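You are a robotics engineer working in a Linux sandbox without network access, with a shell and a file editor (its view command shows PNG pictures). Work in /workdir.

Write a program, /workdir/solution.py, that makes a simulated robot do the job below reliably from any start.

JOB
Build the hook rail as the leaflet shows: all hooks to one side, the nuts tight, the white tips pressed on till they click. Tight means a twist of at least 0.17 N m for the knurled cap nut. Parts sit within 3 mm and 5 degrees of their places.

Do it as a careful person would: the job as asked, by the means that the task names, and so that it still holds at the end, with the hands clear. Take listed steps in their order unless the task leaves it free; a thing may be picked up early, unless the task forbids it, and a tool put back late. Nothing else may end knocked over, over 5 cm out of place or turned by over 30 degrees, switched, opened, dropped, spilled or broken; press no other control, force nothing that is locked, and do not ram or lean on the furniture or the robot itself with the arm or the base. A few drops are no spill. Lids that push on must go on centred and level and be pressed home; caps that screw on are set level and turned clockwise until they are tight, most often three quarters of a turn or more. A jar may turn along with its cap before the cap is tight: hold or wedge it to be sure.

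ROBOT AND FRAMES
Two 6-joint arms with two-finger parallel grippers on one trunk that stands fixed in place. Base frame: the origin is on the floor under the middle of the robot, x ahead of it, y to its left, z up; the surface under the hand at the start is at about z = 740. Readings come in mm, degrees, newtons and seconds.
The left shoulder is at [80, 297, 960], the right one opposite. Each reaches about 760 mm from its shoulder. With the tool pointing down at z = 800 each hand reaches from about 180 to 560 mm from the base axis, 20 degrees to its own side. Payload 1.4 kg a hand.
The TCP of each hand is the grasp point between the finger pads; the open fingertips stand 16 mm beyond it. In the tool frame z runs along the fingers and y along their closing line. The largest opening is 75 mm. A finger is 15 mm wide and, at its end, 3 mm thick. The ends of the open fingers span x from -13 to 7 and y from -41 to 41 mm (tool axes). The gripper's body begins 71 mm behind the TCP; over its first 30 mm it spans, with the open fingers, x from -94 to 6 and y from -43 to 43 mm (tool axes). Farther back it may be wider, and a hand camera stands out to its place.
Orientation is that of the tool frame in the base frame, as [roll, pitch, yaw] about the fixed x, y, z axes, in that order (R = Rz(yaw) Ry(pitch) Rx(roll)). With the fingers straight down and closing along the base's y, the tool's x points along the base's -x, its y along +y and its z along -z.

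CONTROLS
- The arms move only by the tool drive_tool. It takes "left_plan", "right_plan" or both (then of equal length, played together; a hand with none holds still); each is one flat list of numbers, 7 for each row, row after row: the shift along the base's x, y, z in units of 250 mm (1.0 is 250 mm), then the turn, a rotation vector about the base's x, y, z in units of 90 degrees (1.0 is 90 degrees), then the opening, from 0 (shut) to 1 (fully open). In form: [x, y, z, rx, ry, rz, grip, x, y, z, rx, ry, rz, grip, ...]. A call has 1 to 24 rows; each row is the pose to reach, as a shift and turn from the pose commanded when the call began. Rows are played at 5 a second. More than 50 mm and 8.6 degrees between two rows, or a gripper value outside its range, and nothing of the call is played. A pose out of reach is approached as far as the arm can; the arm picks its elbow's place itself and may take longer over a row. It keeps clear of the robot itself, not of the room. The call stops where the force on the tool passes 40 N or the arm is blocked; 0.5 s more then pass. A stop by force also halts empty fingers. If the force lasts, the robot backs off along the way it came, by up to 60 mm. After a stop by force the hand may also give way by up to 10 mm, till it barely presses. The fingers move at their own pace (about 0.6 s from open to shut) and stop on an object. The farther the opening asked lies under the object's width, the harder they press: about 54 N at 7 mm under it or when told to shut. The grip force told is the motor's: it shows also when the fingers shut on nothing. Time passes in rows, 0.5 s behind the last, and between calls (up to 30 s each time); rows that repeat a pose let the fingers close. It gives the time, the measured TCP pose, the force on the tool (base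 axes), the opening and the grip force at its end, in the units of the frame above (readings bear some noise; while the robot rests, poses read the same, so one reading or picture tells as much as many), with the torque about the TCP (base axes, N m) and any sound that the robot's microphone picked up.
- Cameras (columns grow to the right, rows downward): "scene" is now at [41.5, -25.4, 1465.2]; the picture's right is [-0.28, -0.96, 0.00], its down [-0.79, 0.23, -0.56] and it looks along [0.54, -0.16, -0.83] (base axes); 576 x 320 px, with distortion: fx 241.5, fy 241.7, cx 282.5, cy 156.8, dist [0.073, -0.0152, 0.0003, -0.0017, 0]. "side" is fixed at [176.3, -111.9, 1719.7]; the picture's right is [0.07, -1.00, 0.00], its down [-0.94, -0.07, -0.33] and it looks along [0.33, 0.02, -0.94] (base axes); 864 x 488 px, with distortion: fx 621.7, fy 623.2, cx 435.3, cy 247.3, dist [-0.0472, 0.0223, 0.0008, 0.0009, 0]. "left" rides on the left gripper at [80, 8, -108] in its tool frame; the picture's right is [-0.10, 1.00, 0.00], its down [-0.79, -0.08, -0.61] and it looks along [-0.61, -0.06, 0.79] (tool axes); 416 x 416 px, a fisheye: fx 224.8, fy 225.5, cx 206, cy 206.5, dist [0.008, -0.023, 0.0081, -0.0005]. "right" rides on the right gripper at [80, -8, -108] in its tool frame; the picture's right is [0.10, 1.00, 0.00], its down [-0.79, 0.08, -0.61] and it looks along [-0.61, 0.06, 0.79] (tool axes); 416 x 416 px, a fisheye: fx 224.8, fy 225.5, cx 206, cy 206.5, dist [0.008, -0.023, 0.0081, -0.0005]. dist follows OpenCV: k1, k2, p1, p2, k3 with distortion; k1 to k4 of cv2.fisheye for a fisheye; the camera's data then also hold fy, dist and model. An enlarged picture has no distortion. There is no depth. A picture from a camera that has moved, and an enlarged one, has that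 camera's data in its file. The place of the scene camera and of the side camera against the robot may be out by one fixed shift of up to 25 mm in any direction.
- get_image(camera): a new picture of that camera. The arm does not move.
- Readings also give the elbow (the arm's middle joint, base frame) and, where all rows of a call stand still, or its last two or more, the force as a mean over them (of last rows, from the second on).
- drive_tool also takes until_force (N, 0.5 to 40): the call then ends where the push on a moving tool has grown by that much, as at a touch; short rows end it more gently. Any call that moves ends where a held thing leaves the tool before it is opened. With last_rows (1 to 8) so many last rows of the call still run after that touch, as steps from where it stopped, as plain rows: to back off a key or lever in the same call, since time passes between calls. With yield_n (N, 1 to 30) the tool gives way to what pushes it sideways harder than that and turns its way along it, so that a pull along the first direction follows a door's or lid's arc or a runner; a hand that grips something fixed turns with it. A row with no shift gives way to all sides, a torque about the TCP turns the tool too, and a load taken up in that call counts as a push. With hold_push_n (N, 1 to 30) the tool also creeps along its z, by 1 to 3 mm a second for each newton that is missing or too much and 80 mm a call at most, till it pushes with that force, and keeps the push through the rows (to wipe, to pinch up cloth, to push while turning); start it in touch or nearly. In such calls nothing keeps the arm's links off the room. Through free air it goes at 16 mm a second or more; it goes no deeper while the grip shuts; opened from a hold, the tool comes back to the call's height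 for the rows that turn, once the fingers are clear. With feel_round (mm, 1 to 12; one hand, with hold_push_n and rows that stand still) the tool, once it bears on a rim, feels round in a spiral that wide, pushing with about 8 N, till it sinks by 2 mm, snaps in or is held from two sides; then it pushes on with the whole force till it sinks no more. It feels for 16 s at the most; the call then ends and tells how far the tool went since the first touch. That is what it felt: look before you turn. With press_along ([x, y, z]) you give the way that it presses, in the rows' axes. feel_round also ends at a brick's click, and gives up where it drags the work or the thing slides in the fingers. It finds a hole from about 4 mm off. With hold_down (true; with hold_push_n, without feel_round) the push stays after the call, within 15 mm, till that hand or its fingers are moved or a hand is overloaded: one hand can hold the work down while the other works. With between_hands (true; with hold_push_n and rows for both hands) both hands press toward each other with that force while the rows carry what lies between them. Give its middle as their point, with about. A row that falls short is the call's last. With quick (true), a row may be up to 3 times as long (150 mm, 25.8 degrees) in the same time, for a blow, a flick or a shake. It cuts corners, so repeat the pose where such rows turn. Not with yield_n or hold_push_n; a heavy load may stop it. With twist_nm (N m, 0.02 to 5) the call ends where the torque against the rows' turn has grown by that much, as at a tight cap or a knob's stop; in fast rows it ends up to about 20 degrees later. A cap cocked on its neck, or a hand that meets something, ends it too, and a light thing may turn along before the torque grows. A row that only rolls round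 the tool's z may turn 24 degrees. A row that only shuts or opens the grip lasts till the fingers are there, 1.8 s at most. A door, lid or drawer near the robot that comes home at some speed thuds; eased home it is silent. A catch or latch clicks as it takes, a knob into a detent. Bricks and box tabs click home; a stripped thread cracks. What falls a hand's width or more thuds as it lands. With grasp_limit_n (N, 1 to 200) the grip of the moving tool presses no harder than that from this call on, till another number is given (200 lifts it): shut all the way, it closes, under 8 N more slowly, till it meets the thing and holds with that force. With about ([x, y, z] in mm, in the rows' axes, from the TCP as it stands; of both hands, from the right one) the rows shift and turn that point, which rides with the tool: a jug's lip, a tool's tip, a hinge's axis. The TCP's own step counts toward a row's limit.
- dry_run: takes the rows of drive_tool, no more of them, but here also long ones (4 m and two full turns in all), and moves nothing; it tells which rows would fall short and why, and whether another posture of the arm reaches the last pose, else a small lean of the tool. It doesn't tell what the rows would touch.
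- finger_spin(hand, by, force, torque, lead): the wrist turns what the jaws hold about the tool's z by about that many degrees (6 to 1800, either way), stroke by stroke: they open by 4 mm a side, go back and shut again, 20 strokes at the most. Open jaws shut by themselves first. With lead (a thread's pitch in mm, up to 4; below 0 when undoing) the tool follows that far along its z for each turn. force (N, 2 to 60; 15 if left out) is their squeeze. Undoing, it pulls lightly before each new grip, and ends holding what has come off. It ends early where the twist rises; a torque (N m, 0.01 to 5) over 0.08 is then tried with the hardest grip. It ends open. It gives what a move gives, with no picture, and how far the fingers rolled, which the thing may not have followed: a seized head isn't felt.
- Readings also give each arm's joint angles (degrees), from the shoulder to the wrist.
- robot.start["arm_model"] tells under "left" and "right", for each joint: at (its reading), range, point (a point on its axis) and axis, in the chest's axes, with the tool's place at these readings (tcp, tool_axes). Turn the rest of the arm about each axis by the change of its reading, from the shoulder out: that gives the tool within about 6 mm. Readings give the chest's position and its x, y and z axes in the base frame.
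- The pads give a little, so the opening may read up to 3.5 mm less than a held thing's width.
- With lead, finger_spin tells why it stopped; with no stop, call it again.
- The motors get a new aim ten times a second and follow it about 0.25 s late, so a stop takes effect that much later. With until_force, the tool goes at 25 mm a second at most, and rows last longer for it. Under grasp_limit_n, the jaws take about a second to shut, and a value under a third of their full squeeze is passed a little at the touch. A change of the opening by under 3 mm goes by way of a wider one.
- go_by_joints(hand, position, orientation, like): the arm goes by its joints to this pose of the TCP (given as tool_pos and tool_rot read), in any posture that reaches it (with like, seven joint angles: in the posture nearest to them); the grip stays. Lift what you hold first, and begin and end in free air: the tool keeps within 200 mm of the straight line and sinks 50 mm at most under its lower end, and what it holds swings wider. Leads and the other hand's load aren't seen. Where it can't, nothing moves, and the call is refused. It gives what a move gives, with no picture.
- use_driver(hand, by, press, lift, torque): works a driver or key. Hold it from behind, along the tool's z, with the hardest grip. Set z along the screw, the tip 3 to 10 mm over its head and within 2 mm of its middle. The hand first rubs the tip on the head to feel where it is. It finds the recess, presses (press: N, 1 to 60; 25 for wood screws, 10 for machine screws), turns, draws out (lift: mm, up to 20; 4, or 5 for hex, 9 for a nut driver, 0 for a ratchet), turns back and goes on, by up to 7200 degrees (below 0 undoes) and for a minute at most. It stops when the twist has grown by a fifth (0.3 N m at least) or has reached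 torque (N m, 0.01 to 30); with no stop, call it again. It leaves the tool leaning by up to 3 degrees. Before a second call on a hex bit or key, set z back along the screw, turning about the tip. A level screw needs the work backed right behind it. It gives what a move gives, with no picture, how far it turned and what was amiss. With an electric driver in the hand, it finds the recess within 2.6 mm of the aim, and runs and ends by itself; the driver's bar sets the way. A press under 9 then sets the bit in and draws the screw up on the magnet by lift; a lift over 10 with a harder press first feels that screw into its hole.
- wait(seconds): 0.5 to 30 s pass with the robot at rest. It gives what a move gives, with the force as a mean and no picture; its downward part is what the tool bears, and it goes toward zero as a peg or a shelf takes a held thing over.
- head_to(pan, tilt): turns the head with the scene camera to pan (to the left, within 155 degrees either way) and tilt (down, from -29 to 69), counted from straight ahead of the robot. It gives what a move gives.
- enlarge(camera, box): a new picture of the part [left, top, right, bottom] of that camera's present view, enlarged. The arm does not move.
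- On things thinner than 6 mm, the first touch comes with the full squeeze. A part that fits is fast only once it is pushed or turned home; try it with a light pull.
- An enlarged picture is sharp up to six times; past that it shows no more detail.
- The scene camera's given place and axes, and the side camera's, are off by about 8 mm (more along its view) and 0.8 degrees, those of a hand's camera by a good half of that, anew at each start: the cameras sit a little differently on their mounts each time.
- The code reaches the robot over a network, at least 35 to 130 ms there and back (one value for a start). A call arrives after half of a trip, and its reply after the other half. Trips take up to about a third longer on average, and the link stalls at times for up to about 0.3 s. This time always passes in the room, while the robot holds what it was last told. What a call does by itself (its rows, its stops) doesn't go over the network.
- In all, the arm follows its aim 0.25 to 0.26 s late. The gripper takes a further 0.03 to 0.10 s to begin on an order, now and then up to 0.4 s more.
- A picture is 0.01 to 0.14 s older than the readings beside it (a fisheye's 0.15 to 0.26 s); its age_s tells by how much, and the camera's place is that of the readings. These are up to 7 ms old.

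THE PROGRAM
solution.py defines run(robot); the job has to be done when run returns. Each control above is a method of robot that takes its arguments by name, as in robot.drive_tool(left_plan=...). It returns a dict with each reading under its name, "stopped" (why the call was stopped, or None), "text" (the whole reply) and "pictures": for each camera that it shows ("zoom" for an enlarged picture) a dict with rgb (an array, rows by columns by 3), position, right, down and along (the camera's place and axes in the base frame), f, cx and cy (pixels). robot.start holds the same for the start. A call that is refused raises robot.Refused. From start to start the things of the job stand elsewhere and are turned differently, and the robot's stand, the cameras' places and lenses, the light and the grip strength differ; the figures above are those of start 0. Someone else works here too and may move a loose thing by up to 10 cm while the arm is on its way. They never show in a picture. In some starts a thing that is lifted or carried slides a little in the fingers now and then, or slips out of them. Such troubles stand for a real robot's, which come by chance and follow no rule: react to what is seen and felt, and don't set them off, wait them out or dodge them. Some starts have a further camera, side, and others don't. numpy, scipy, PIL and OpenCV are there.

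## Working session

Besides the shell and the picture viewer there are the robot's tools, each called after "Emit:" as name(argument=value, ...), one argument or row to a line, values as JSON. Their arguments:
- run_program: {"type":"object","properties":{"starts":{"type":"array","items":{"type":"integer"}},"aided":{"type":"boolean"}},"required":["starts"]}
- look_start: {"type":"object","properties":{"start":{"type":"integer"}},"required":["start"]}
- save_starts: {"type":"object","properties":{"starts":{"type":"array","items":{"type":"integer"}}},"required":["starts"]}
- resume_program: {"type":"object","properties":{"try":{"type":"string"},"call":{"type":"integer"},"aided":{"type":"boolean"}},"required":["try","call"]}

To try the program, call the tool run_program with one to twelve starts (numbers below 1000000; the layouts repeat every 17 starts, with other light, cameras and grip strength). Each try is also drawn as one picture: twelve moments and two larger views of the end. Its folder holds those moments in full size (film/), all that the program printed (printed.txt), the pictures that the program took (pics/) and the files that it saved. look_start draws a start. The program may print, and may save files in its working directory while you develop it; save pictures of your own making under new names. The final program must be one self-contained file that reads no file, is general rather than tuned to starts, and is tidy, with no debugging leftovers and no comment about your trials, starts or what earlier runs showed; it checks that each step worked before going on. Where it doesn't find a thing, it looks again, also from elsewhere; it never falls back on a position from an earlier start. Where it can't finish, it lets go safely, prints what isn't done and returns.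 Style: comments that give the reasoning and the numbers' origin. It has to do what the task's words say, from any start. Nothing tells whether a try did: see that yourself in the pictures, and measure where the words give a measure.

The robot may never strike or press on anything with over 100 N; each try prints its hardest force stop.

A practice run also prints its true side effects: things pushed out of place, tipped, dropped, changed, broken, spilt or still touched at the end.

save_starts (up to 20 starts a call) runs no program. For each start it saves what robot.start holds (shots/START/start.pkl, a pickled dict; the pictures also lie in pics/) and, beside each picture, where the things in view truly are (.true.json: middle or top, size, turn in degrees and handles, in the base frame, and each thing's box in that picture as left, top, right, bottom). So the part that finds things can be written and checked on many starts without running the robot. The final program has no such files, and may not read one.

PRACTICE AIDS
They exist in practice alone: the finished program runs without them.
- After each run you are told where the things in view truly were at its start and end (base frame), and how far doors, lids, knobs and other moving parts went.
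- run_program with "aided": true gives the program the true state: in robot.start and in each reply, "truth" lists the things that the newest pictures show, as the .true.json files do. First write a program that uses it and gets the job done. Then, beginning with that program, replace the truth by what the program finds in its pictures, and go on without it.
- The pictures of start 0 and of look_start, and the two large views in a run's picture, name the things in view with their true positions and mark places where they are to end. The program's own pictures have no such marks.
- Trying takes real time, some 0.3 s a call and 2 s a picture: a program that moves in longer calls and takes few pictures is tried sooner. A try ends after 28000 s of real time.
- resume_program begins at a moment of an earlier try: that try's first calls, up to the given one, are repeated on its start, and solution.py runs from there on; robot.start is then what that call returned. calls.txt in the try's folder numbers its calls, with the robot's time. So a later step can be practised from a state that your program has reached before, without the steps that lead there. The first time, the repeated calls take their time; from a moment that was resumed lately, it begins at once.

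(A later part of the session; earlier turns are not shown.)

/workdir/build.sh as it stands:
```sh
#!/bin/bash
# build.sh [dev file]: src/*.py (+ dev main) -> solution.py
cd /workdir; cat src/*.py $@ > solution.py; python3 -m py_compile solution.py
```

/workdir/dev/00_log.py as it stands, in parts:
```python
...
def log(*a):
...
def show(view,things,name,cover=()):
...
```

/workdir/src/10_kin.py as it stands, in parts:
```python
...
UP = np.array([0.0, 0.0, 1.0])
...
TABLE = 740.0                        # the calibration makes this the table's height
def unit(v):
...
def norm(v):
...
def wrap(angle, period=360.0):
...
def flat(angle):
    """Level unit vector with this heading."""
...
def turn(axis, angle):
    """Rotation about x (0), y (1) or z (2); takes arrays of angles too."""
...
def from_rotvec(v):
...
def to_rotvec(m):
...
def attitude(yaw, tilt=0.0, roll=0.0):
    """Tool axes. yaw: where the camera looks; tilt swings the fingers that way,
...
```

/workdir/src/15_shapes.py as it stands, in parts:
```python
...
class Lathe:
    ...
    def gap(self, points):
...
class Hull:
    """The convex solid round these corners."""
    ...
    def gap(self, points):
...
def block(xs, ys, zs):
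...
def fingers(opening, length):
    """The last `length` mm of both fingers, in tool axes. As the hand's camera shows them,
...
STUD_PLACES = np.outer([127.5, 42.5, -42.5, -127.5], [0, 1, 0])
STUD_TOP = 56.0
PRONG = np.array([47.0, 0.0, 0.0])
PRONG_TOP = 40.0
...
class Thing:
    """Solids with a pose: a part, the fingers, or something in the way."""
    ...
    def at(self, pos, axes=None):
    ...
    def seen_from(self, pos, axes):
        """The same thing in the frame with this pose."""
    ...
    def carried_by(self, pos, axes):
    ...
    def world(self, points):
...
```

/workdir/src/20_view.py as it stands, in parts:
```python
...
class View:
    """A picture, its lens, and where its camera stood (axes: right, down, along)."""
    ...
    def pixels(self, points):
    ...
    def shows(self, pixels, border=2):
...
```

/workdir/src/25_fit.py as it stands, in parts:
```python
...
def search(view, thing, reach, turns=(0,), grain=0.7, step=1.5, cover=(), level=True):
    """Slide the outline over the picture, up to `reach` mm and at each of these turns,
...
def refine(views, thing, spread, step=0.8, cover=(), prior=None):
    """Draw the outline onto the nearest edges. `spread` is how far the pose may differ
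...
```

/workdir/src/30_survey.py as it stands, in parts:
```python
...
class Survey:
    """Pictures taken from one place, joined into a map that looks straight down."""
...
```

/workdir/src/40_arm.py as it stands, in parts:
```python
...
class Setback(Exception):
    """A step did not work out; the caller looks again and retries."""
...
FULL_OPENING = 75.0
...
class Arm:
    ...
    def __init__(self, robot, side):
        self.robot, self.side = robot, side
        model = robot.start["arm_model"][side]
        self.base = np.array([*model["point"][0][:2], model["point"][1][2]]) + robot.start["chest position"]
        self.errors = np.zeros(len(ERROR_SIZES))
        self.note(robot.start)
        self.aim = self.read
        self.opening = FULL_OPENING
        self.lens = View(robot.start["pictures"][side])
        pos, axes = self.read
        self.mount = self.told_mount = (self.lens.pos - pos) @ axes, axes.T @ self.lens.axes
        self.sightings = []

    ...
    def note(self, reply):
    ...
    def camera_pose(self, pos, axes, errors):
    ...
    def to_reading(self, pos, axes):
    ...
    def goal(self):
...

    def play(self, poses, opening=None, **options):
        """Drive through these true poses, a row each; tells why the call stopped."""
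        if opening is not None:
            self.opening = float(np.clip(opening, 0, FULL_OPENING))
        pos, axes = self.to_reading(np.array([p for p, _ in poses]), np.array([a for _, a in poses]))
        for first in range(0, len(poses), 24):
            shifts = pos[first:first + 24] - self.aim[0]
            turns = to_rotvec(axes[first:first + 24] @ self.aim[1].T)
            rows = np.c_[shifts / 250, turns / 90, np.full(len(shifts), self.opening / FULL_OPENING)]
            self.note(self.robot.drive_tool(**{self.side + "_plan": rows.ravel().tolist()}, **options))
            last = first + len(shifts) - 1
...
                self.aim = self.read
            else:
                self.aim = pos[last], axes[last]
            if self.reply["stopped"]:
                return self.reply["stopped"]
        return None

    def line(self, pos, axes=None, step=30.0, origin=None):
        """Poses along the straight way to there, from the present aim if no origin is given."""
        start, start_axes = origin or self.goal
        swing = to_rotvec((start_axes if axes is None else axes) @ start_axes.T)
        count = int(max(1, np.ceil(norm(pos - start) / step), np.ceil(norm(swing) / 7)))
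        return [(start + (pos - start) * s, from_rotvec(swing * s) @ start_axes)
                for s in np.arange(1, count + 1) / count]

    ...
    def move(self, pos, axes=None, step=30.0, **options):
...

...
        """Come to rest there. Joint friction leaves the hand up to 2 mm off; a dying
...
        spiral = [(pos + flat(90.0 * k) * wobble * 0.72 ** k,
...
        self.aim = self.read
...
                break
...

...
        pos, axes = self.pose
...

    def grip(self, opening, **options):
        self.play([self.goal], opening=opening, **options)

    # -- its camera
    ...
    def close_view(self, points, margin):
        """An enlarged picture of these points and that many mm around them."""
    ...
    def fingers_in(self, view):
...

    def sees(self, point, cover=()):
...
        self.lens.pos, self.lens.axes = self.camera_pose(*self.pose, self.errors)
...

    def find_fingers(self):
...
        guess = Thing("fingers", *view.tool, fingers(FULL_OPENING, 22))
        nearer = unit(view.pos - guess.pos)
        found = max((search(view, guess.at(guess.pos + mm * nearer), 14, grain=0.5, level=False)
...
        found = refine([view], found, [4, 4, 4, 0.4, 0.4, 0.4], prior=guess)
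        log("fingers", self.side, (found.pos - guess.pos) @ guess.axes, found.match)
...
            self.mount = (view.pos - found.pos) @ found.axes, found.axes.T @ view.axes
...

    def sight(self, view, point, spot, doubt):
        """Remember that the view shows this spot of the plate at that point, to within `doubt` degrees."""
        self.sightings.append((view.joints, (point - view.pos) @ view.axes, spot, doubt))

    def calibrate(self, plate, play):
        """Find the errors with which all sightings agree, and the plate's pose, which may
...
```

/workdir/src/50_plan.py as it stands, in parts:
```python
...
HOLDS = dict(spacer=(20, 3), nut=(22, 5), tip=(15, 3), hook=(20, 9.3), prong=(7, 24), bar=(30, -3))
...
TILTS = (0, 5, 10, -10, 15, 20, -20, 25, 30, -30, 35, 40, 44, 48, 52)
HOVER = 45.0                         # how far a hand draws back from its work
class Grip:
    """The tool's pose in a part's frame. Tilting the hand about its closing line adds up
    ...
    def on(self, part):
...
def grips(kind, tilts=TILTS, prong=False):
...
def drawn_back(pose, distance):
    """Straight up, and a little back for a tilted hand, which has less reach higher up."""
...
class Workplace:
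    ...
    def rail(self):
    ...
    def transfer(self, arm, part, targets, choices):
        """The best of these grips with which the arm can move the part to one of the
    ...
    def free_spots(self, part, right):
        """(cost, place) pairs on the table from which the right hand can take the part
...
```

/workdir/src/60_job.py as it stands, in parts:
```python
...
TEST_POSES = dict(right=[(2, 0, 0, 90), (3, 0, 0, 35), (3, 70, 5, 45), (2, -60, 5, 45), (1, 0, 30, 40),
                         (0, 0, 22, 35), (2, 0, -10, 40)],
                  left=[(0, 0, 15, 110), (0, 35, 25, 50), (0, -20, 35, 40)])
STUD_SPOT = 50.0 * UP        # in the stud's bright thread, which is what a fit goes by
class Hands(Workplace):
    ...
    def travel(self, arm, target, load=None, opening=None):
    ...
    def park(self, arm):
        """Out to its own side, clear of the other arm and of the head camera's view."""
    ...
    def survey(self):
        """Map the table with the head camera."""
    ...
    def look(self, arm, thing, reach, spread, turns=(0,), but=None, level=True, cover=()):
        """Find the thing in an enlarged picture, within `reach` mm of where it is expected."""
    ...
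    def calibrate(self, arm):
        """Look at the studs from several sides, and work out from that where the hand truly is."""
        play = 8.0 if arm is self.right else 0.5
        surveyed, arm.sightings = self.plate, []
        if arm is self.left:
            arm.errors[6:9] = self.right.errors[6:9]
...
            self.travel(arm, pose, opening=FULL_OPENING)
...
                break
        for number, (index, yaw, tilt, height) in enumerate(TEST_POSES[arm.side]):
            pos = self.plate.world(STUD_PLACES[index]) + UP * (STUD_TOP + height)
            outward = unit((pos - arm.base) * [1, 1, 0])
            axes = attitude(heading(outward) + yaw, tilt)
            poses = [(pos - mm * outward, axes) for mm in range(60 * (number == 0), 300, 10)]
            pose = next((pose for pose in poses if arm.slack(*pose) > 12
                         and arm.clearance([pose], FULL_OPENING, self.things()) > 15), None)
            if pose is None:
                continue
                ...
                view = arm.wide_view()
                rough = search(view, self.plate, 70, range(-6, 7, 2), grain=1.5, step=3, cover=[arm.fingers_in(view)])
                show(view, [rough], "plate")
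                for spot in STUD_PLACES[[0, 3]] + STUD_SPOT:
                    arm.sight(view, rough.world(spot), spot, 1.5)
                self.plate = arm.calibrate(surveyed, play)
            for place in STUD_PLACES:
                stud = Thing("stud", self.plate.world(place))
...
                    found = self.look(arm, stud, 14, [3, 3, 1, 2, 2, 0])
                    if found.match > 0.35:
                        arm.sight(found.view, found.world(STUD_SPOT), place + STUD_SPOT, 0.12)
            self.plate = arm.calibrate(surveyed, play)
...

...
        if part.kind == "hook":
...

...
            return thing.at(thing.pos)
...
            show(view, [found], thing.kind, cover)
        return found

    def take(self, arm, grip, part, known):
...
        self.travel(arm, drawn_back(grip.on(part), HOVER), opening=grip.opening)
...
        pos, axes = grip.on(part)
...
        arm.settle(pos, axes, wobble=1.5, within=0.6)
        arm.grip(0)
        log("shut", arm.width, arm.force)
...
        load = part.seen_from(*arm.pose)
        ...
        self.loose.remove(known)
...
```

```bash
cd /workdir && python3 - <<'EOF'
import re
s=open('src/40_arm.py').read()
a=s.index("    def play(self, poses");b=s.index("    def line(self")
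s=s[:a]+'''    def play(self, poses, opening=None, **options):
        """Drive through these true poses, a row each; tells why the call stopped."""
        if opening is not None:
            self.opening = float(np.clip(opening, 0, FULL_OPENING))
        pos, axes = self.to_reading(np.array([p for p, _ in poses]), np.array([a for _, a in poses]))
        for first in range(0, len(poses), 24):
            shifts = pos[first:first + 24] - self.aim[0]
            turns = to_rotvec(axes[first:first + 24] @ self.aim[1].T)
            rows = np.c_[shifts / 250, turns / 90, np.full(len(shifts), self.opening / FULL_OPENING)]
            self.note(self.robot.drive_tool(**{self.side + "_plan": rows.ravel().tolist()}, **options))
            last = first + len(shifts) - 1
            # After a stop or a push only the robot knows its aim; the reading stands in for it.
            if self.reply["stopped"] or "hold_push_n" in options or "yield_n" in options:
                self.aim = self.read
            else:
                self.aim = pos[last], axes[last]
            if self.reply["stopped"]:
                return self.reply["stopped"]
        return None

'''+s[b:]
a=s.index("    def settle(self");b=s.index("    def grip(self")
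s=s[:a]+'''    def settle(self, pos, axes, wobble=3.0, within=None, lever=10.0):
        """Come to rest there. Joint friction leaves the hand up to 2 mm off; a dying
        spiral frees the joints and leaves 0.5 mm. Small corrections then bring it `within`
        so many mm, also at a point `lever` mm from the TCP."""
        spiral = [(pos + flat(90.0 * k) * wobble * 0.72 ** k,
                   turn(2, (-0.72) ** k * wobble * min(0.4, 50 / lever)) @ axes) for k in range(8)]
        if self.play(self.line(pos, axes) + spiral + [(pos, axes)]):
            raise Setback("the %s hand was stopped on its way" % self.side)
        self.aim = self.read
        for attempt in range(6 if within else 0):
            miss, swing = pos - self.pose[0], to_rotvec(axes @ self.pose[1].T)
            log("  settle", attempt, miss, swing)
            if max(norm(miss * [1, 1, 0.4]), np.radians(norm(swing * [0.4, 0.4, 1])) * lever) < within:
                break
            if norm(miss) > 2.5 and attempt == 0:
                return self.settle(pos, axes, wobble, within, lever) if wobble > 2 else None
            self.play([(self.goal[0] + 0.8 * miss, from_rotvec(0.8 * swing) @ self.goal[1])] * 2)

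    def downward(self):
        """The true way down, as the readings have it."""
        pos, axes = self.pose
        return unit(self.to_reading(pos - UP, axes)[0] - self.to_reading(pos + UP, axes)[0]).tolist()

'''+s[b:]
s=s.replace('''            if norm(miss) > 2.5 and attempt == 0:
                return self.settle(pos, axes, wobble, within, lever) if wobble > 2 else None
''','')
s=s.replace("self.aim, self.aim_known = self.read, True","self.aim = self.read")
a=s.index("    def find_fingers(self");b=s.index("    def sight(self")
s=s[:a]+'''    def find_fingers(self):
        """The camera sits up to 10 mm off its told place; the open fingertips tell the true one."""
        ends = np.array([[7, -40, 6], [7, 40, 6]])
        view = self.close_view(self.pose[0] + ends @ self.pose[1].T, 22)
        guess = Thing("fingers", *view.tool, fingers(FULL_OPENING, 22))
        nearer = unit(view.pos - guess.pos)
        found = max((search(view, guess.at(guess.pos + mm * nearer), 14, grain=0.5, level=False)
                     for mm in range(-12, 13, 3)), key=lambda trial: trial.match)
        found = refine([view], found, [4, 4, 4, 0.4, 0.4, 0.4], prior=guess)
        log("fingers", self.side, (found.pos - guess.pos) @ guess.axes, found.match)
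        views = [self.close_view(found.world(end), 20) for end in ends]
        found = refine(views, found, [4, 4, 4, 0.4, 0.4, 0.4], prior=guess)
        log("fingers", self.side, (found.pos - guess.pos) @ guess.axes, to_rotvec(guess.axes.T @ found.axes), found.match)
        show(views[0], [found], "fingers")
        show(views[1], [found], "fingers")
        if found.match > 0.3:
            self.mount = (view.pos - found.pos) @ found.axes, found.axes.T @ view.axes
        return found.match > 0.3

'''+s[b:]
open('src/40_arm.py','w').write(s)

s=open('src/60_job.py').read()
s=s.replace('''                arm.find_fingers()
''','')
s=s.replace('''        for number, (index, yaw, tilt, height) in enumerate(TEST_POSES[arm.side]):''','''        # The black fingertips show best against bare wood, which there is beside the plate.
        for bearing in (-25, -50, 0):
            pose = arm.base * [1, 1, 0] + flat(bearing) * 280 + UP * (TABLE + 170), attitude(bearing)
            self.travel(arm, pose, opening=FULL_OPENING)
            if arm.find_fingers():
                break
        for number, (index, yaw, tilt, height) in enumerate(TEST_POSES[arm.side]):''')
s=s.replace('''            log("cal", number, len(arm.sightings), arm.errors, self.plate.pos, norm(arm.fit.fun[:3 * len(arm.sightings)].reshape(-1, 3)))
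''','''        log("cal", arm.errors, self.plate.pos, norm(arm.fit.fun[:3 * len(arm.sightings)].reshape(-1, 3)))
''')
a=s.index("    def take(self")
s=s[:a]+'''    def sight_part(self, arm, part, reach, spread, turns=0, **options):
        """Like look, for any part; the bar is too long for one picture."""
        if part.kind == "bar":
            return self.look_along(arm, part, reach, spread[:5] + [1.0], **options)
        if part.kind == "hook":
            return self.look(arm, part, reach, spread[:5] + [3], range(-turns, turns + 1, 2), **options)
        return self.look(arm, part, reach, spread, **options)

    def look_along(self, arm, thing, reach, spread, but=None, level=True, cover=()):
        """Find the bar or the plate from pictures of each hole or stud in sight."""
        rise = STUD_SPOT if thing.kind == "plate" else 6 * UP
        spots = [spot for spot in thing.world(STUD_PLACES + rise) if arm.sees(spot, cover)]
        if not spots:
            return thing.at(thing.pos)
        views = [arm.close_view(spot, reach + 20) for spot in sorted(spots, key=lambda s: norm(s - arm.lens.pos))]
        cover = [arm.fingers_in(views[0]), *cover]
        rough = search(views[0], thing, reach, grain=0.5, cover=cover, level=level)
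        # The nearest picture places one spot; the next ones turn the thing about that spot.
        pivot = rough.pos + min(spots, key=lambda s: norm(s - arm.lens.pos)) - thing.pos
        turned = lambda angle: rough.at(pivot + turn(2, angle) @ (rough.pos - pivot), turn(2, angle) @ rough.axes)
        trials = [turned(angle) for angle in np.arange(-3, 3.1, 0.5) * spread[5]]
        rough = max(trials, key=lambda trial: sum(search(view, trial, 0.8, cover=cover).match for view in views))
        found = refine(views, refine(views, rough, spread, cover=cover), spread, cover=cover, prior=thing)
        found.view = views[0]
        for view in views:
            show(view, [found], thing.kind, cover)
        return found

    def take(self, arm, grip, part, known):
        """Pick up the part, which the survey knows as `known`; gives its pose in the hand."""
        self.travel(arm, drawn_back(grip.on(part), HOVER), opening=grip.opening)
        for height, reach, play, turns in ((HOVER, 18, 3, 10), (24, 4, 2, 2)):
            arm.settle(*drawn_back(grip.on(part), height))
            was, part = part, self.sight_part(arm, part, reach, [play] * 3 + [0, 0, 0], turns, but=known)
            log("look", part.kind, part.pos - was.pos, wrap(part.yaw - was.yaw), part.match)
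            if part.match < 0.38:
                raise Setback("a %s is not where it was" % part.kind)
        pos, axes = grip.on(part)
        if arm.move(*drawn_back((pos, axes), 3), step=8, until_force=12):
            raise Setback("the fingers met something beside a %s" % part.kind)
        arm.settle(pos, axes, wobble=1.5, within=0.6)
        arm.grip(0)
        log("shut", arm.width, arm.force)
        if abs(arm.width + 1.5 - grip.width) > 3.2:
            raise Setback("the fingers missed a %s" % part.kind)
        load = part.seen_from(*arm.pose)
        # The pads centre it between them.
        load.pos[1] -= load.world(PRONG * (grip.hold == "prong") + UP * (HOLDS[grip.hold][1] + 3))[1]
        self.loose.remove(known)
        straight = Grip(grip.hold, grip.tilt, grip.turned)
        arm.move(pos + 10 * UP, step=5)
        arm.settle(*drawn_back((pos, straight.on(part)[1]), HOVER))
        if grip.roll:
            load = load.at(load.pos, straight.axes.T)
        return self.in_hand(arm, load)

    def in_hand(self, arm, load):
        """The load's present pose in the hand, in which it may have slid."""
        found = self.sight_part(arm, load.carried_by(*arm.pose), 5, [2, 2, 2, 2, 2, 0], 6, level=False)
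        new = found.seen_from(*found.view.tool)
        log("held", arm.width, new.pos - load.pos, to_rotvec(new.axes @ load.axes.T), found.match)
        if found.match < 0.35 or arm.width < 3:
            raise Setback("a %s is no longer in the hand" % load.kind)
        return new

    def lower(self, arm, depth, force=6):
        """Straight down by at most `depth`, until something is touched."""
        return arm.move(arm.goal[0] - depth * UP, step=4.0, until_force=force)

    def release(self, arm, opening):
        arm.grip(opening)
        pos, axes = arm.goal
        arm.play(arm.line(pos + 22 * UP, step=8.0) + [drawn_back((pos, axes), HOVER)])

    def set_down(self, arm, load, spot, opening):
        pos, axes = holding(load, spot)
        self.travel(arm, drawn_back((pos, axes), HOVER), load)
        load = self.in_hand(arm, load)
        pos, axes = holding(load, spot)
        arm.move(pos + 8 * UP, axes, step=15.0)
        log("set down", self.lower(arm, 16, 5), load.carried_by(*arm.pose).pos - spot.pos)
        left = load.carried_by(*arm.pose)
        self.loose.append(left.at(left.pos * [1, 1, 0] + TABLE * UP, turn(2, left.yaw)))
        self.release(arm, opening)
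        return self.loose[-1]


def holding(load, place):
    """The hand's pose that brings its load to this place."""
    axes = place.axes @ load.axes.T
    return place.pos - axes @ load.pos, axes
'''
open('src/60_job.py','w').write(s)

s=open('src/40_arm.py').read()
a=s.index("    def sees(self");b=s.index("    def find_fingers(self")
s=s[:a]+'''    def sees(self, point, cover=()):
        """Whether the point is in the camera's field, with neither hand nor these things before it."""
        self.lens.pos, self.lens.axes = self.camera_pose(*self.pose, self.errors)
        ray = np.linspace(point, self.lens.pos, 80)
        hand = Thing("fingers", *self.pose, fingers(self.width, 87) + [block((-94, 6), (-43, 43), (-101, -71))])
        return (self.lens.shows(self.lens.pixels(point), 18)
                and all(thing.gap(ray).min() > 5 for thing in [hand, *cover]))

'''+s[b:]
open('src/40_arm.py','w').write(s)
s=open('src/60_job.py').read()
s=s.replace('''            eye, lens_axes = arm.camera_pose(*arm.pose, arm.errors)
''','').replace('''                top = stud.world(STUD_SPOT)
                if unit(top - eye) @ lens_axes[:, 2] > 0.7 and arm.sees(top):''','''                if arm.sees(stud.world(STUD_SPOT)):''')
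open('src/60_job.py','w').write(s)
EOF
cat > src/70_build.py <<'EOF'


# ---------------------------------------------------------------- building the rail

# The leaflet's steps, and how high over the table each part's foot ends up.
SEAT_HEIGHTS = dict(spacer=6.0, bar=22.0, hook=24.0, nut=40.0, tip=52.0)
FITTING_TILTS = [tilt for tilt in TILTS if tilt <= 30]


def seats(kind):
    """Where the parts of a kind belong, in the plate's frame. The prongs point to the robot."""
    lift = UP * SEAT_HEIGHTS[kind]
    if kind == "bar":
        return [Thing(kind, lift)]
    return [Thing(kind, place + lift - PRONG * (kind == "tip"), turn(2, 180)) for place in STUD_PLACES]


class Job(Hands):

    def on_plate(self, thing):
        return thing.carried_by(self.plate.pos, self.plate.axes)

    def fetch(self, seat):
        """Take a part for this seat into the right hand; one out of its reach is brought nearer first."""
        target, kind, arm = [(0, self.on_plate(seat))], seat.kind, self.right
        part = min((p for p in self.loose if p.kind == kind), key=lambda p: norm(p.pos - arm.base))
        for _ in range(3):
            plan = self.transfer(arm, part, target, grips(kind, FITTING_TILTS))
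            if plan:
                grip, start, end = plan
                log("== fetch", kind, grip.tilt, grip.turned, grip.roll, part.pos, end.yaw, arm.reply["time_s"])
                self.park(self.left)
                return grip, self.take(arm, grip, start, part), end
            part = self.bring_nearer(part)
        raise Setback("no grip suits")

    def bring_nearer(self, part):
        spots = self.free_spots(part, self.right)
        for arm, other in ((self.right, self.left), (self.left, self.right)):
            plan = self.transfer(arm, part, spots, grips(part.kind, prong=True))
            if plan:
                grip, start, end = plan
                log("== relay", arm.side, part.kind, grip.hold, grip.tilt, grip.turned, part.pos, end.pos)
                self.park(other)
                if not arm.sightings:
                    self.calibrate(arm)
                return self.set_down(arm, self.take(arm, grip, start, part), end, grip.opening)
        raise Setback("a %s is out of reach" % part.kind)

    def line_up(self, load, seat, place):
        """Bring the load beside its stud or prong, and see from there how the two lie.
        Gives the load and its place as the hand's camera has them."""
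        arm = self.right
        top = self.plate.pos[2] + (SEAT_HEIGHTS["hook"] + PRONG_TOP if seat.kind == "tip" else STUD_TOP)
        pos, axes = holding(load, place.at(np.r_[place.pos[:2], top + 16]))
        aside = unit(axes[:, 1] * [1, 1, 0]) * dict(bar=40, hook=34).get(seat.kind, 0)
        aside *= np.sign(aside @ (arm.base - pos))
        self.travel(arm, (pos + aside, axes), load)
        arm.settle(pos + aside, axes)
        load = self.in_hand(arm, load)
        cover = [load.carried_by(*arm.pose)]
        if seat.kind == "bar":
            found = self.look_along(arm, self.plate, 6, [2, 2, 2, 0.4, 0.4, 0.5], cover=cover + self.rail()[1:])
            seen = place.seen_from(self.plate.pos, self.plate.axes).carried_by(found.pos, found.axes)
        elif seat.kind == "tip":
            hook = self.on_plate(Thing("hook", seat.pos * [0, 1, 0] + UP * SEAT_HEIGHTS["hook"], turn(2, 180)))
            nut = self.on_plate(Thing("nut", seat.pos * [0, 1, 0] + UP * SEAT_HEIGHTS["nut"]))
            fitted, self.fitted = self.fitted, []
            found = self.look(arm, hook, 6, [2, 2, 1.5, 0.4, 0.4, 2], range(-4, 5, 2), cover=cover + [nut])
            self.fitted = fitted
            seen = place.at(found.world(PRONG + UP * (SEAT_HEIGHTS["tip"] - SEAT_HEIGHTS["hook"])))
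        else:
            stud = self.on_plate(Thing("stud", seat.pos * [1, 1, 0]))
            found = self.look(arm, stud, 6, [2, 2, 1.5, 0.4, 0.4, 0], cover=cover)
            log("stud", found.pos - stud.pos, found.match)
            whole = self.look_along(arm, self.plate, 6, [2, 2, 2, 0.4, 0.4, 0.5], cover=cover + self.rail()[1:])
            log("plate", whole.world(seat.pos) - place.pos, to_rotvec(whole.axes @ self.plate.axes.T), whole.match)
            seen = place.at(found.world(UP * seat.pos[2]))
        log("seat", seen.pos - place.pos, to_rotvec(seen.axes @ place.axes.T), found.match)
        if found.match < 0.3:
            raise Setback("the place for a %s is not in sight" % seat.kind)
        return load, seen, top + seen.pos[2] - place.pos[2]

    def slip_on(self, load, place, top):
        """Lower the load over its stud or prong as far as it goes; gives the height left over its seat."""
        arm = self.right
        left = lambda: load.carried_by(*arm.pose).pos[2] - place.pos[2]
        entry = top - place.pos[2]
        pos, axes = holding(load, place)
        arm.move(pos + UP * (entry + 14), axes, step=15.0)
        arm.settle(pos + UP * (entry + 6), axes, within=0.3, lever=130.0 if load.kind == "bar" else 10.0)
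        stop = self.lower(arm, entry + 10, 7)
        log("lower", bool(stop), "left", left(), "entry", entry, load.carried_by(*arm.pose).pos - place.pos, arm.force)
        if left() > entry - 3:
            arm.play([arm.goal] * 2, hold_push_n=10, feel_round=4, press_along=arm.downward())
            log("feel", arm.reply["text"], "left", left(), load.carried_by(*arm.pose).pos - place.pos, arm.force)
        for _ in range(3):
            if left() > 2.5 and load.kind not in ("nut", "tip"):
                stop = self.lower(arm, left() + 4, 10)
                log("lower", bool(stop), "left", left(), load.carried_by(*arm.pose).pos - place.pos, arm.force)
        return left()

    def fit(self, seat):
        arm = self.right
        grip, load, place = self.fetch(seat)
        load, place, top = self.line_up(load, seat, place)
        left = self.slip_on(load, place, top)
        self.last = grip, load, place
        if seat.kind in ("nut", "tip"):
            return
        if left > 3:
            raise Setback("not seated")
        self.release(arm, grip.opening)
        self.fitted.append(seat)
EOF
cat >> dev/00_log.py <<'EOF'
def save_state(J,name):
    import pickle
    T=lambda t:(t.kind,t.pos,t.axes)
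    d=dict(plate=T(J.plate),loose=[T(t) for t in J.loose],fitted=[T(t) for t in J.fitted],head_error=J.head_error,start=J.robot.start,
        arms={a.side:dict(errors=a.errors,mount=a.mount,aim=a.aim,opening=a.opening,sightings=a.sightings,read=a.read,width=a.width,reply={k:v for k,v in a.reply.items() if k!='pictures'}) for a in (J.right,J.left)},
        leaflet=J.leaflet and (J.leaflet.pos,J.leaflet.axes,J.leaflet.solids[0].corners),map=(J.map.grey,dict(J.map.view.__dict__,rgb=J.map.view.rgb.astype(np.uint8))))
    if hasattr(J,'last'):
        g=J.last[0];d['last']=((g.hold,g.tilt,g.turned,g.roll),T(J.last[1]),T(J.last[2]))
    pickle.dump(d,open(name+'.pkl','wb'));log('STATE',name,J.right.reply['time_s'])
def load_state(robot,f):
    import pickle
    d=pickle.load(open(f,'rb'));robot.start=d['start'];J=Job(robot)
    J.plate=Thing(*d['plate']);J.loose=[Thing(*t) for t in d['loose']];J.fitted=[Thing(*t) for t in d['fitted']];J.head_error=d['head_error']
    for a in (J.right,J.left): a.__dict__.update(d['arms'][a.side])
    J.leaflet=d['leaflet'] and Thing('leaflet',*d['leaflet'][:2],[Hull(d['leaflet'][2])])
    J.map=Survey.__new__(Survey);J.map.grey=d['map'][0];J.map.view=View.__new__(View);J.map.view.__dict__.update(d['map'][1])
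    if 'last' in d: J.last=Grip(*d['last'][0]),Thing(*d['last'][1]),Thing(*d['last'][2])
    return J
EOF
cat > dev/e2.py <<'EOF'

def run(robot):
    J=Job(robot);J.survey();J.calibrate(J.right)
    try:
        for kind in ('spacer','bar','hook','nut'):
            for seat in seats(kind):
                for k in range(3):
                    try: J.fit(seat);break
                    except Setback as e:
                        log('SETBACK',e,J.right.reply['text'])
                        if 'not where' not in str(e): return
                        pl=J.plate;J.survey();J.plate=pl
                if kind=='nut': save_state(J,'nut');return
            save_state(J,kind)
    except Exception:
        import traceback;log(traceback.format_exc())
EOF
./build.sh dev/00_log.py dev/e2.py
```

```text
(no output)
```

Emit:
run_program(
  starts=[1,3,0],
)

```text
start 1: the program ran to its end; ended at 324 s after 205 calls; force stops 0; side effects: hr bar is still touched; picture: runs/009_start1/film.png
truly, at the start (base frame, mm): wall plate middle [407.0, -201.0, 768.0], turned -89.0 degrees; face bar middle [483.0, -127.0, 757.0], turned -89.0 degrees; rail spacer middle [433.0, 20.0, 748.0], turned -17.0 degrees; rail hook middle [242.0, -442.0, 760.0], turned 63.0 degrees; rail spacer middle [548.0, -53.0, 748.0], turned -172.0 degrees; rail hook middle [492.0, -555.0, 760.0], turned -179.0 degrees; rail spacer middle [303.0, 52.0, 748.0], turned -90.0 degrees; rail hook middle [408.0, -443.0, 760.0], turned 168.0 degrees; rail spacer middle [470.0, 80.0, 748.0], turned 111.0 degrees; rail hook middle [239.0, -350.0, 760.0], turned -34.0 degrees; knurled cap nut middle [241.0, -71.0, 751.0], turned 38.0 degrees; hook tip middle [295.0, -113.0,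 748.0], turned -74.0 degrees; knurled cap nut middle [600.0, 71.0, 751.0], turned -148.0 degrees; hook tip middle [190.0, -32.0, 748.0], turned -166.0 degrees; knurled cap nut middle [380.0, 220.0, 751.0], turned 11.0 degrees; hook tip middle [221.0, -525.0, 748.0], turned -110.0 degrees
truly, at the end (base frame, mm): wall plate middle [407.0, -201.0, 768.0], turned -89.0 degrees; face bar middle [408.0, -201.0, 767.0], turned -89.0 degrees; rail spacer middle [407.0, -158.0, 756.0], turned -105.0 degrees; rail hook middle [242.0, -442.0, 760.0], turned 63.0 degrees; rail spacer middle [408.0, -244.0, 756.0], turned -82.0 degrees; rail hook middle [492.0, -555.0, 760.0], turned -179.0 degrees; rail spacer middle [405.0, -73.0, 756.0], turned -125.0 degrees; rail hook middle [408.0, -443.0, 760.0], turned 168.0 degrees; rail spacer middle [409.0, -328.0, 756.0], turned 172.0 degrees; rail hook middle [239.0, -350.0, 760.0], turned -34.0 degrees; knurled cap nut middle [241.0, -71.0, 751.0], turned 38.0 degrees; hook tip middle [295.0, -113.0, 748.0], turned -74.0 degrees; knurled cap nut middle [600.0, 71.0, 751.0], turned -148.0 degrees; hook tip middle [190.0, -32.0, 748.0], turned -166.0 degrees; knurled cap nut middle [380.0, 220.0, 751.0], turned 11.0 degrees; hook tip middle [221.0, -525.0, 748.0], turned -110.0 degrees

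start 3: the program ran to its end; ended at 334 s after 209 calls; force stops 0; side effects: hr bar is still touched; picture: runs/009_start3/film.png
truly, at the start (base frame, mm): wall plate middle [430.0, -150.0, 768.0], turned -90.0 degrees; face bar middle [521.0, -100.0, 757.0], turned -89.0 degrees; rail spacer middle [334.0, -41.0, 748.0], turned -64.0 degrees; rail hook middle [279.0, -348.0, 760.0], turned 92.0 degrees; rail spacer middle [376.0, 167.0, 748.0], turned -37.0 degrees; rail hook middle [594.0, -368.0, 760.0], turned 31.0 degrees; rail spacer middle [339.0, 122.0, 748.0], turned 76.0 degrees; rail hook middle [374.0, -564.0, 760.0], turned 117.0 degrees; rail spacer middle [589.0, 28.0, 748.0], turned 107.0 degrees; rail hook middle [557.0, -483.0, 760.0], turned -108.0 degrees; knurled cap nut middle [301.0, 61.0, 751.0], turned -91.0 degrees; hook tip middle [298.0, 118.0, 748.0], turned -134.0 degrees; knurled cap nut middle [548.0, 133.0, 751.0], turned 55.0 degrees; hook tip middle [230.0, -2.0, 748.0], turned 136.0 degrees; knurled cap nut middle [653.0, 90.0, 751.0], turned -38.0 degrees; hook tip middle [331.0, -103.0, 748.0], turned 135.0 degrees
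truly, at the end (base frame, mm): wall plate middle [430.0, -150.0, 768.0], turned -90.0 degrees; face bar middle [429.0, -147.0, 799.0], turned -89.0 degrees; rail spacer middle [430.0, -22.0, 756.0], turned -66.0 degrees; rail hook middle [279.0, -348.0, 760.0], turned 92.0 degrees; rail spacer middle [431.0, -192.0, 756.0], turned 177.0 degrees; rail hook middle [594.0, -368.0, 760.0], turned 31.0 degrees; rail spacer middle [431.0, -107.0, 756.0], turned 127.0 degrees; rail hook middle [374.0, -564.0, 760.0], turned 117.0 degrees; rail spacer middle [431.0, -277.0, 756.0], turned 70.0 degrees; rail hook middle [557.0, -483.0, 760.0], turned -108.0 degrees; knurled cap nut middle [301.0, 61.0, 751.0], turned -91.0 degrees; hook tip middle [298.0, 118.0, 748.0], turned -134.0 degrees; knurled cap nut middle [548.0, 133.0, 751.0], turned 55.0 degrees; hook tip middle [230.0, -2.0, 748.0], turned 136.0 degrees; knurled cap nut middle [653.0, 90.0, 751.0], turned -38.0 degrees; hook tip middle [331.0, -103.0, 748.0], turned 135.0 degrees

start 0: the program ran to its end; ended at 447 s after 267 calls; force stops 0; side effects: hr bar is still touched; picture: runs/009_start0/film.png
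truly, at the start (base frame, mm): wall plate middle [487.0, -138.0, 768.0], turned -90.0 degrees; face bar middle [575.0, -70.0, 757.0], turned -81.0 degrees; rail spacer middle [523.0, 303.0, 748.0], turned -119.0 degrees; rail hook middle [403.0, -452.0, 760.0], turned -122.0 degrees; rail spacer middle [493.0, 129.0, 748.0], turned 161.0 degrees; rail hook middle [586.0, -410.0, 760.0], turned -82.0 degrees; rail spacer middle [556.0, 154.0, 748.0], turned 39.0 degrees; rail hook middle [341.0, -45.0, 760.0], turned -179.0 degrees; rail spacer middle [620.0, 281.0, 748.0], turned 179.0 degrees; rail hook middle [467.0, -377.0, 760.0], turned 100.0 degrees; knurled cap nut middle [711.0, 160.0, 751.0], turned 44.0 degrees; hook tip middle [293.0, -337.0, 748.0], turned 42.0 degrees; knurled cap nut middle [448.0, 168.0, 751.0], turned 7.0 degrees; hook tip middle [377.0, -276.0, 748.0], turned -166.0 degrees; knurled cap nut middle [443.0, 219.0, 751.0], turned 146.0 degrees; hook tip middle [276.0, 68.0, 748.0], turned -169.0 degrees
truly, at the end (base frame, mm): wall plate middle [487.0, -138.0, 768.0], turned -90.0 degrees; face bar middle [572.0, -71.0, 765.0], turned -81.0 degrees; rail spacer middle [487.0, -180.0, 756.0], turned 73.0 degrees; rail hook middle [403.0, -452.0, 760.0], turned -122.0 degrees; rail spacer middle [487.0, -11.0, 756.0], turned 150.0 degrees; rail hook middle [586.0, -410.0, 760.0], turned -82.0 degrees; rail spacer middle [488.0, -96.0, 756.0], turned 48.0 degrees; rail hook middle [341.0, -45.0, 760.0], turned -179.0 degrees; rail spacer middle [487.0, -265.0, 756.0], turned 98.0 degrees; rail hook middle [467.0, -377.0, 760.0], turned 100.0 degrees; knurled cap nut middle [711.0, 160.0, 751.0], turned 44.0 degrees; hook tip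 middle [293.0, -337.0, 748.0], turned 42.0 degrees; knurled cap nut middle [448.0, 168.0, 751.0], turned 7.0 degrees; hook tip middle [377.0, -276.0, 748.0], turned -166.0 degrees; knurled cap nut middle [443.0, 219.0, 751.0], turned 146.0 degrees; hook tip middle [276.0, 68.0, 748.0], turned -169.0 degrees
```

```bash
cd /workdir && grep -v "settle" runs/009_start1/log.txt | cut -c1-330; echo; grep -v "settle\|^look\|^shut\|^held" runs/009_start3/log.txt | cut -c1-400 | tail -n +7
```

```text
survey [('bar', [463.0, -130.0]), ('nut', [580.0, 69.0]), ('spacer', [529.0, -56.0]), ('hook', [472.0, -573.0]), ('spacer', [451.0, 77.0]), ('spacer', [414.0, 18.0]), ('hook', [385.0, -461.0]), ('nut', [361.0, 217.0]), ('tip', [309.0, -261.0]), ('spacer', [285.0, 50.0]), ('tip', [276.0, -116.0]), ('hook', [208.0, -437.0]), ('hoo
fingers right [-3.1 -2.5 -1.5] 0.42
fingers right [-3.1 -2.5 -1.1] [ 0.2 -0.1  0. ] 0.51
cal [-0.1  1.1 -0.1  1.5  0.1 -0.8 -5.2 -1.9  6.5 -0.4 -0.9 -0.1 -0.3  0.6  0.5] [ 389.8 -202.8  740. ] [0.5 0.3 0.4 1.3 1.7 1.3 0.8 1.3 2.2 1.  1.7 1.  1.3 2.  1.1 0.5 1.5 1.5 0.8 2.1]
== fetch spacer 0 0.00 0.00 [284.9  50.2 740. ] 31.00 68.90
look spacer [0.8 1.4 1.4] 0.00 0.79
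look spacer [-0.4 -0.2  1.2] 0.00 0.82
shut 17.30 [-0.5 -0.2  0.3]
held 17.30 [-1.6  0.4  0.6] [-0.3  0.4 -0. ] 0.92
held 17.30 [-0.   0.1  0.1] [-0.2  0.1 -0. ] 0.94
stud [0.9 1.5 1.4] 0.72
plate [ 1.4  0.9 -0. ] [ 0.1 -0.1 -0.2] 0.65
seat [1.  1.5 1.4] [0. 0. 0.] 0.72
lower True left -0.21 entry 50.00 [-1.3  0.3 -0.2] [-1.4 -2.   0.5]
== fetch spacer 0 0.00 0.00 [414.   18.1 740. ] 21.00 114.30
look spacer [ 1.8  2.5 -0.1] 0.00 0.83
look spacer [ 0.5 -0.9  0.7] 0.00 0.89
shut 18.70 [2.2 2.1 0.3]
held 18.70 [ 0.1  0.3 -0.1] [ 0.3  0.2 -0. ] 0.88
held 18.70 [-0.   0.   0.1] [-0.2  0.  -0.1] 0.94
stud [0.8 0.3 1. ] 0.67
plate [0.3 0.1 1.6] [ 0.2  0.2 -0.1] 0.70
seat [0.8 0.3 1. ] [0. 0. 0.] 0.67
lower False left -0.31 entry 50.00 [ 0.1  0.7 -0.3] [-0.6  0.   4.8]
== fetch spacer 0 0.00 0.00 [529.  -56.1 740. ] 11.00 156.50
look spacer [ 6.2  2.6 -2.6] 0.00 0.77
look spacer [-2.5  0.1  1.3] 0.00 0.85
shut 19.00 [-0.2  0.1 -0.1]
held 19.00 [-0.7  0.4  0.7] [ 0.3  0.5 -0. ] 0.90
held 19.00 [-0.   0.   0.1] [-0.   0.1 -0.1] 0.94
stud [ 0.3 -0.8  0. ] 0.56
plate [ 0.2 -0.9  0.6] [-0.1 -0.1 -0.2] 0.69
seat [ 0.3 -0.8  0. ] [0. 0. 0.] 0.56
lower True left 43.69 entry 50.00 [ 0.1  0.9 43.7] [ 1.3 -0.4 -1.3]
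lower False left 0.21 [-0.2  0.1  0.2] [ 0.2 -0.2  7.1]
== fetch spacer -10 0.00 0.00 [450.8  77.1 740. ] -9.00 206.80
look spacer [3.2 4.  0.1] 0.00 0.76
look spacer [0.7 0.8 1.3] 0.00 0.85
shut 18.70 [4.4 2.5 2. ]
held 18.70 [0.1 0.4 2.2] [ 0.2  0.6 -0.1] 0.89
held 18.70 [-0.2 -0.1  0.4] [0.1 0.4 0. ] 0.92
stud [-0.6  0.4  0.5] 0.62
plate [-0.7  0.8  0.2] [-0.1  0.1  0.2] 0.73
seat [-0.6  0.4  0.5] [0. 0. 0.] 0.62
lower True left 0.61 entry 50.00 [-0.6  0.7  0.6] [ 0.4  0.1 -0.7]
STATE spacer 260.60
== fetch bar 0 90 0 [ 463.2 -129.7  754. ] 1.00 260.60
look bar [ 3.1 -0.6  0.5] 0.16 0.89
look bar [-0.1 -0.5  0.1] 0.09 0.85
shut 29.60 [-1.5 -0.7  0. ]
held 29.60 [-0.7  0.2  0. ] [-0.1 -0.8 -0. ] 0.66
held 29.60 [ 0.  -0.  -0.1] [0.1 0.  0. ] 0.58
seat [ 1.2 -1.1 -1. ] [ 0.2  0.5 -0.1] 0.77
lower True left 4.01 entry 34.00 [-1.1  0.5  4. ] [-0.1  0.5  1.3]
lower True left 3.92 [-1.1  0.2  3.9] [1.8 1.9 3.5]
lower True left 4.03 [-0.8 -0.5  4. ] [2.1 1.7 4.1]
lower True left 4.03 [-0.9 -0.6  4. ] [-0.5 -0.5  2.3]
SETBACK not seated time_s: 323.8
left_tool_pos: [82.8, 559.7, 1019.5]
left_tool_rot: [179.7, -0.1, -95.0]
left_wrist_force: [-0.8, 0.4, -0.9]
left_moment: [0.02, 0.0, 0.0]
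left_width: 75.1
left_finger_force: 0.0
left_joint angles: [-84.9, 7.8, 0.0, 87.3, 85.0, 90.3, 0.2]
left_elbow: [64.9, 355.1, 1222.0]
right_tool_pos: [406.5, -197.8, 777.3]
right_tool_rot: [-177.6, 0.4, -88.3]
right_wrist_force: [-0.5, -0.5, 2.3]
right_moment: [0.01, 0.06, 0.02]
right_width: 29.6
right_finger_force: 49.7
right_joint angles: [23.1, 34.6, 0.0, 108.5, 34.6, 90.5, -68.5]
right_elbow: [215.9, -232.9, 1177.0]
right joints allow a turn about the tool's z of: [190.0, -40.0]
chest position: [-0.1, 0.1, 960.0]
chest axes: [[1.0, 0.0, 0.0], [0.0, 1.0, 0.0], [0.0, 0.0, 1.0]]
head pan, tilt: [-12.1, 60.0]
stopped in row 3 (right hand): the force on the tool changed by as much as was asked; the commanded pose now lies on the row's line, as far along as the tool got

plate [ 1.1  1.3 -2.2] [-0.1  0.7 -0. ] 0.80
seat [ 0.8  1.  -0.3] [0. 0. 0.] 0.67
lower True left 45.02 entry 50.00 [ 0.1  0.  45. ] [-1.5 -0.9  0.1]
lower True left 45.24 [-0.4  0.2 45.2] [-2.6 -2.4  0.6]
lower False left -1.53 [ 0.1 -0.1 -1.5] [-1.  -1.8  3.2]
== fetch spacer 0 0.00 0.00 [341.3 113.8 740. ] 29.91 108.40
stud [ 0.4  0.4 -1. ] 0.70
plate [-0.5  1.  -0.4] [0.1 0.3 0.1] 0.57
seat [ 0.4  0.4 -1. ] [0. 0. 0.] 0.70
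lower False left -0.29 entry 50.00 [-0.  -0.7 -0.3] [-0.9 -0.4  5.1]
== fetch spacer -10 0.00 0.00 [377.  158.9 740. ] 19.91 157.20
stud [-0.  -0.4 -0.3] 0.84
plate [-0.7 -1.  -1.2] [-0.1  0.5 -0. ] 0.60
seat [-0.  -0.5 -0.3] [0. 0. 0.] 0.84
lower True left 0.10 entry 50.00 [-0.8 -0.6  0.1] [-2.  -0.7 -0.1]
== fetch spacer 30 0.00 0.00 [591.   22.2 740. ] -0.09 212.10
stud [ 1.  -0.1 -0. ] 0.94
plate [-0.2 -0.1  0.9] [-0.1 -0.1  0.3] 0.81
seat [ 1. -0. -0.] [0. 0. 0.] 0.94
lower True left 2.62 entry 50.00 [-0.7  0.4  2.6] [0.1 0.6 1.6]
lower True left 2.52 [-0.6  0.3  2.5] [-1.3  0.9  3.8]
lower True left 2.71 [-0.6 -0.6  2.7] [-1.3 -0.2  2.9]
lower True left 2.61 [-0.6  0.5  2.6] [-0.5  0.4  1.3]
STATE spacer 260.50
== fetch bar 0 90 0 [ 524.6 -107.1  754. ] -0.09 260.50
seat [ 0.3  0.4 -0.5] [0.1 0.7 0.2] 0.87
lower True left 34.56 entry 34.00 [-0.  -0.1 34.6] [1.8 1.6 2.8]
feel time_s: 330.4
left_tool_pos: [84.2, 560.4, 1019.8]
left_tool_rot: [179.9, 0.3, -95.0]
left_wrist_force: [-0.2, 0.0, 0.8]
left_mean force: [-0.08, -0.05, -0.02]
left_moment: [-0.03, 0.0, 0.0]
left_width: 75.0
left_finger_force: 0.0
left_joint angles: [-84.7, 7.6, 0.0, 87.4, 84.8, 90.1, 0.3]
left_elbow: [64.9, 355.1, 1222.0]
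right_tool_pos: [423.2, -138.0, 806.6]
right_tool_rot: [-178.3, 2.4, -92.0]
right_wrist_force: [-1.7, -1.3, 6.4]
right_mean force: [-0.79, 0.97, 7.69]
right_moment: [0.23, 0.04, -0.05]
right_width: 29.4
right_finger_force: 57.3
right_joint angles: [29.0, 38.6, 0.0, 93.0, 45.8, 88.8, -58.9]
right_elbow: [221.0, -209.9, 1166.0]
right joints allow a turn about the tool's z of: [180.0, -50.0]
the right tool went since the first touch: [0.0, -0.5, -0.6]
chest position: [-0.0, 0.2, 960.2]
chest axes: [[1.0, 0.0, 0.0001], [0.0, 1.0, 0.0], [-0.0001, 0.0, 1.0]]
head pan, tilt: [-12.0, 60.0] left 32.63 [-0.6  0.7 32.6] [-1.7 -1.3  6.4]
lower True left 33.52 [-0.6 -1.3 33.5] [-1.8 -0.3  0.9]
lower True left 33.61 [-0.6 -1.4 33.6] [-0.4  1.   1.7]
lower True left 33.59 [-0.6 -1.4 33.6] [-2.3 -0.1  1.1]
SETBACK not seated time_s: 334.1
left_tool_pos: [84.2, 560.4, 1019.8]
left_tool_rot: [179.9, 0.3, -95.0]
left_wrist_force: [-0.4, -0.1, -0.1]
left_moment: [0.04, -0.06, 0.01]
left_width: 75.0
left_finger_force: 0.0
left_joint angles: [-84.7, 7.6, 0.0, 87.4, 84.8, 90.1, 0.3]
left_elbow: [64.9, 355.1, 1222.0]
right_tool_pos: [423.0, -139.9, 807.3]
right_tool_rot: [-178.1, 1.4, -92.2]
right_wrist_force: [-2.3, -0.1, 1.1]
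right_moment: [-0.23, 0.0, 0.0]
right_width: 29.4
right_finger_force: 56.4
right_joint angles: [29.2, 38.6, 0.0, 92.9, 46.1, 89.9, -58.6]
right_elbow: [220.8, -209.9, 1166.0]
right joints allow a turn about the tool's z of: [180.0, -50.0]
chest position: [0.1, 0.2, 960.2]
chest axes: [[1.0, 0.0, 0.0], [0.0, 1.0, 0.0], [0.0, 0.0, 1.0]]
head pan, tilt: [-12.0, 60.0]
stopped in row 3 (right hand): the force on the tool changed by as much as was asked; the commanded pose now lies on the row's line, as far along as the tool got
```

```bash
cd /workdir && grep -v "settle\|^look\|^shut\|^held" runs/009_start0/log.txt | cut -c1-300 | tail -n +2; tail -12 runs/009_start0/log.txt | cut -c1-200
```

```text
fingers right [-4.  -2.1 -6.4] 0.48
fingers right [-4.  -1.9 -6. ] [ 0.3 -0.2  0. ] 0.59
cal [ 0.   0.5 -0.7 -0.4 -2.1  1.3 20.7  8.2  3.1 -0.6 -0.2 -0.6  0.3  0.2  0.9] [ 510.8 -135.9  740. ] [1.  1.1 2.2 2.6 2.2 1.2 0.8 0.3 0.5 0.2 0.6 1.5 0.7 0.5 1.3 1.  0.7 0.9 0.9 0.6 1.2 1.1 1.3]
== fetch spacer 30 0.00 0.00 [521.9 134.4 740. ] 29.44 68.20
stud [ 0.5 -0.5 -0.7] 0.78
plate [ 0.2 -0.7 -0.3] [ 0.4 -0.2  0.2] 0.81
seat [ 0.5 -0.5 -0.7] [0. 0. 0.] 0.78
lower False left 0.55 entry 50.00 [ 0.9 -0.1  0.6] [-1.6 -0.3  4.9]
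== relay right spacer spacer 48 0.00 [585.6 160.4 740. ] [ 360. -560.  740.]
set down stopped in row 4 (right hand): the force on the tool changed by as much as was asked; the commanded pose now lies on the row's line, as far along as the tool got [-0.5 -0.5  1. ]
== fetch spacer 0 0.00 0.00 [ 359.5 -560.5  740. ] -20.56 149.80
stud [ 1.3 -0.9  0.6] 0.74
plate [ 0.8 -0.7  0.8] [ 0.3  0.1 -0.1] 0.66
seat [ 1.3 -0.9  0.6] [0. 0. 0.] 0.74
lower False left -1.02 entry 50.00 [ 0.6 -0.5 -1. ] [-1.  -0.9  1.4]
== relay left spacer spacer 0 0.00 [553.7 312.1 740. ] [300.   0. 740.]
fingers left [ 9.9 -0.7 -6.9] 0.49
fingers left [ 9.8 -0.5 -6.8] [ 0.3  0.  -0. ] 0.59
cal [-0.6  0.1  0.4 -0.4  2.8 -1.4 23.4  1.9 -5.   0.1  0.4  0.1 -0.5 -0.1  0.1] [ 510.8 -135.9  740. ] [0.7 1.  1.2 1.3 1.9 2.1 0.4 0.5]
set down stopped in row 4 (left hand): the force on the tool changed by as much as was asked; the commanded pose now lies on the row's line, as far along as the tool got [-1.  -1.2 -4.3]
== fetch spacer 0 0.00 0.00 [299.   -1.2 740. ] 19.44 209.50
stud [0.6 0.4 0.6] 0.74
plate [ 0.4  0.2 -0. ] [ 0.2  0.  -0. ] 0.75
seat [0.6 0.3 0.6] [0. 0. 0.] 0.74
lower False left 0.18 entry 50.00 [0.7 0.9 0.2] [-1.5 -0.5  1.5]
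== relay left spacer spacer 20 0.00 [651.2 288.8 740. ] [ 340. -160.  740.]
set down stopped in row 4 (left hand): the force on the tool changed by as much as was asked; the commanded pose now lies on the row's line, as far along as the tool got [-0.2 -0.8  1.5]
== fetch spacer 0 0.00 0.00 [ 339.8 -160.8  740. ] 9.46 334.30
stud [ 0.9 -1.3 -0.5] 0.65
plate [ 0.8 -1.3  0. ] [ 0.2 -0.1 -0. ] 0.73
seat [ 0.9 -1.4 -0.5] [0. 0. 0.] 0.65
lower False left -0.81 entry 50.00 [ 0.3  0.  -0.8] [1.1 0.  5.4]
STATE spacer 423.60
== fetch bar 0 -90 8 [602.1 -65.6 754. ] -0.54 423.60
Traceback (most recent call last):
  File "solution.py", line 1335, in run
    try: J.fit(seat);break
         ~~~~~^^^^^^
  File "solution.py", line 1284, in fit
    grip, load, place = self.fetch(seat)
                        ~~~~~~~~~~^^^^^^
  File "solution.py", line 1212, in fetch
    return grip, self.take(arm, grip, start, part), end
                 ~~~~~~~~~^^^^^^^^^^^^^^^^^^^^^^^^
  File "solution.py", line 1140, in take
    if self.play(self.line(pos, axes) + spiral + [(pos, axes)]):
       ~~~~~~~~~^^^^^^^^^^^^^^^^^^^^^^^^^^^^^^^^^^^^^^^^^^^^^^^
  File "solution.py", line 653, in play
    self.note(self.robot.drive_tool(**{self.side + "_plan": rows.ravel().tolist()}, **options))
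              ~~~~~~~~~~~~~~~~~~~~~^^^^^^^^^^^^^^^^^^^^^^^^^^^^^^^^^^^^^^^^^^^^^^^^^^^^^^^^^^^
Refused: row 2 steps farther than a row can; nothing moved

    if self.play(self.line(pos, axes) + spiral + [(pos, axes)]):
       ~~~~~~~~~^^^^^^^^^^^^^^^^^^^^^^^^^^^^^^^^^^^^^^^^^^^^^^^
  File "solution.py", line 653, in play
    self.note(self.robot.drive_tool(**{self.side + "_plan": rows.ravel().tolist()}, **options))
              ~~~~~~~~~~~~~~~~~~~~~^^^^^^^^^^^^^^^^^^^^^^^^^^^^^^^^^^^^^^^^^^^^^^^^^^^^^^^^^^^
    return self._answer()
           ~~~~~~~~~~~~^^
Refused: row 2 steps farther than a row can; nothing moved
```

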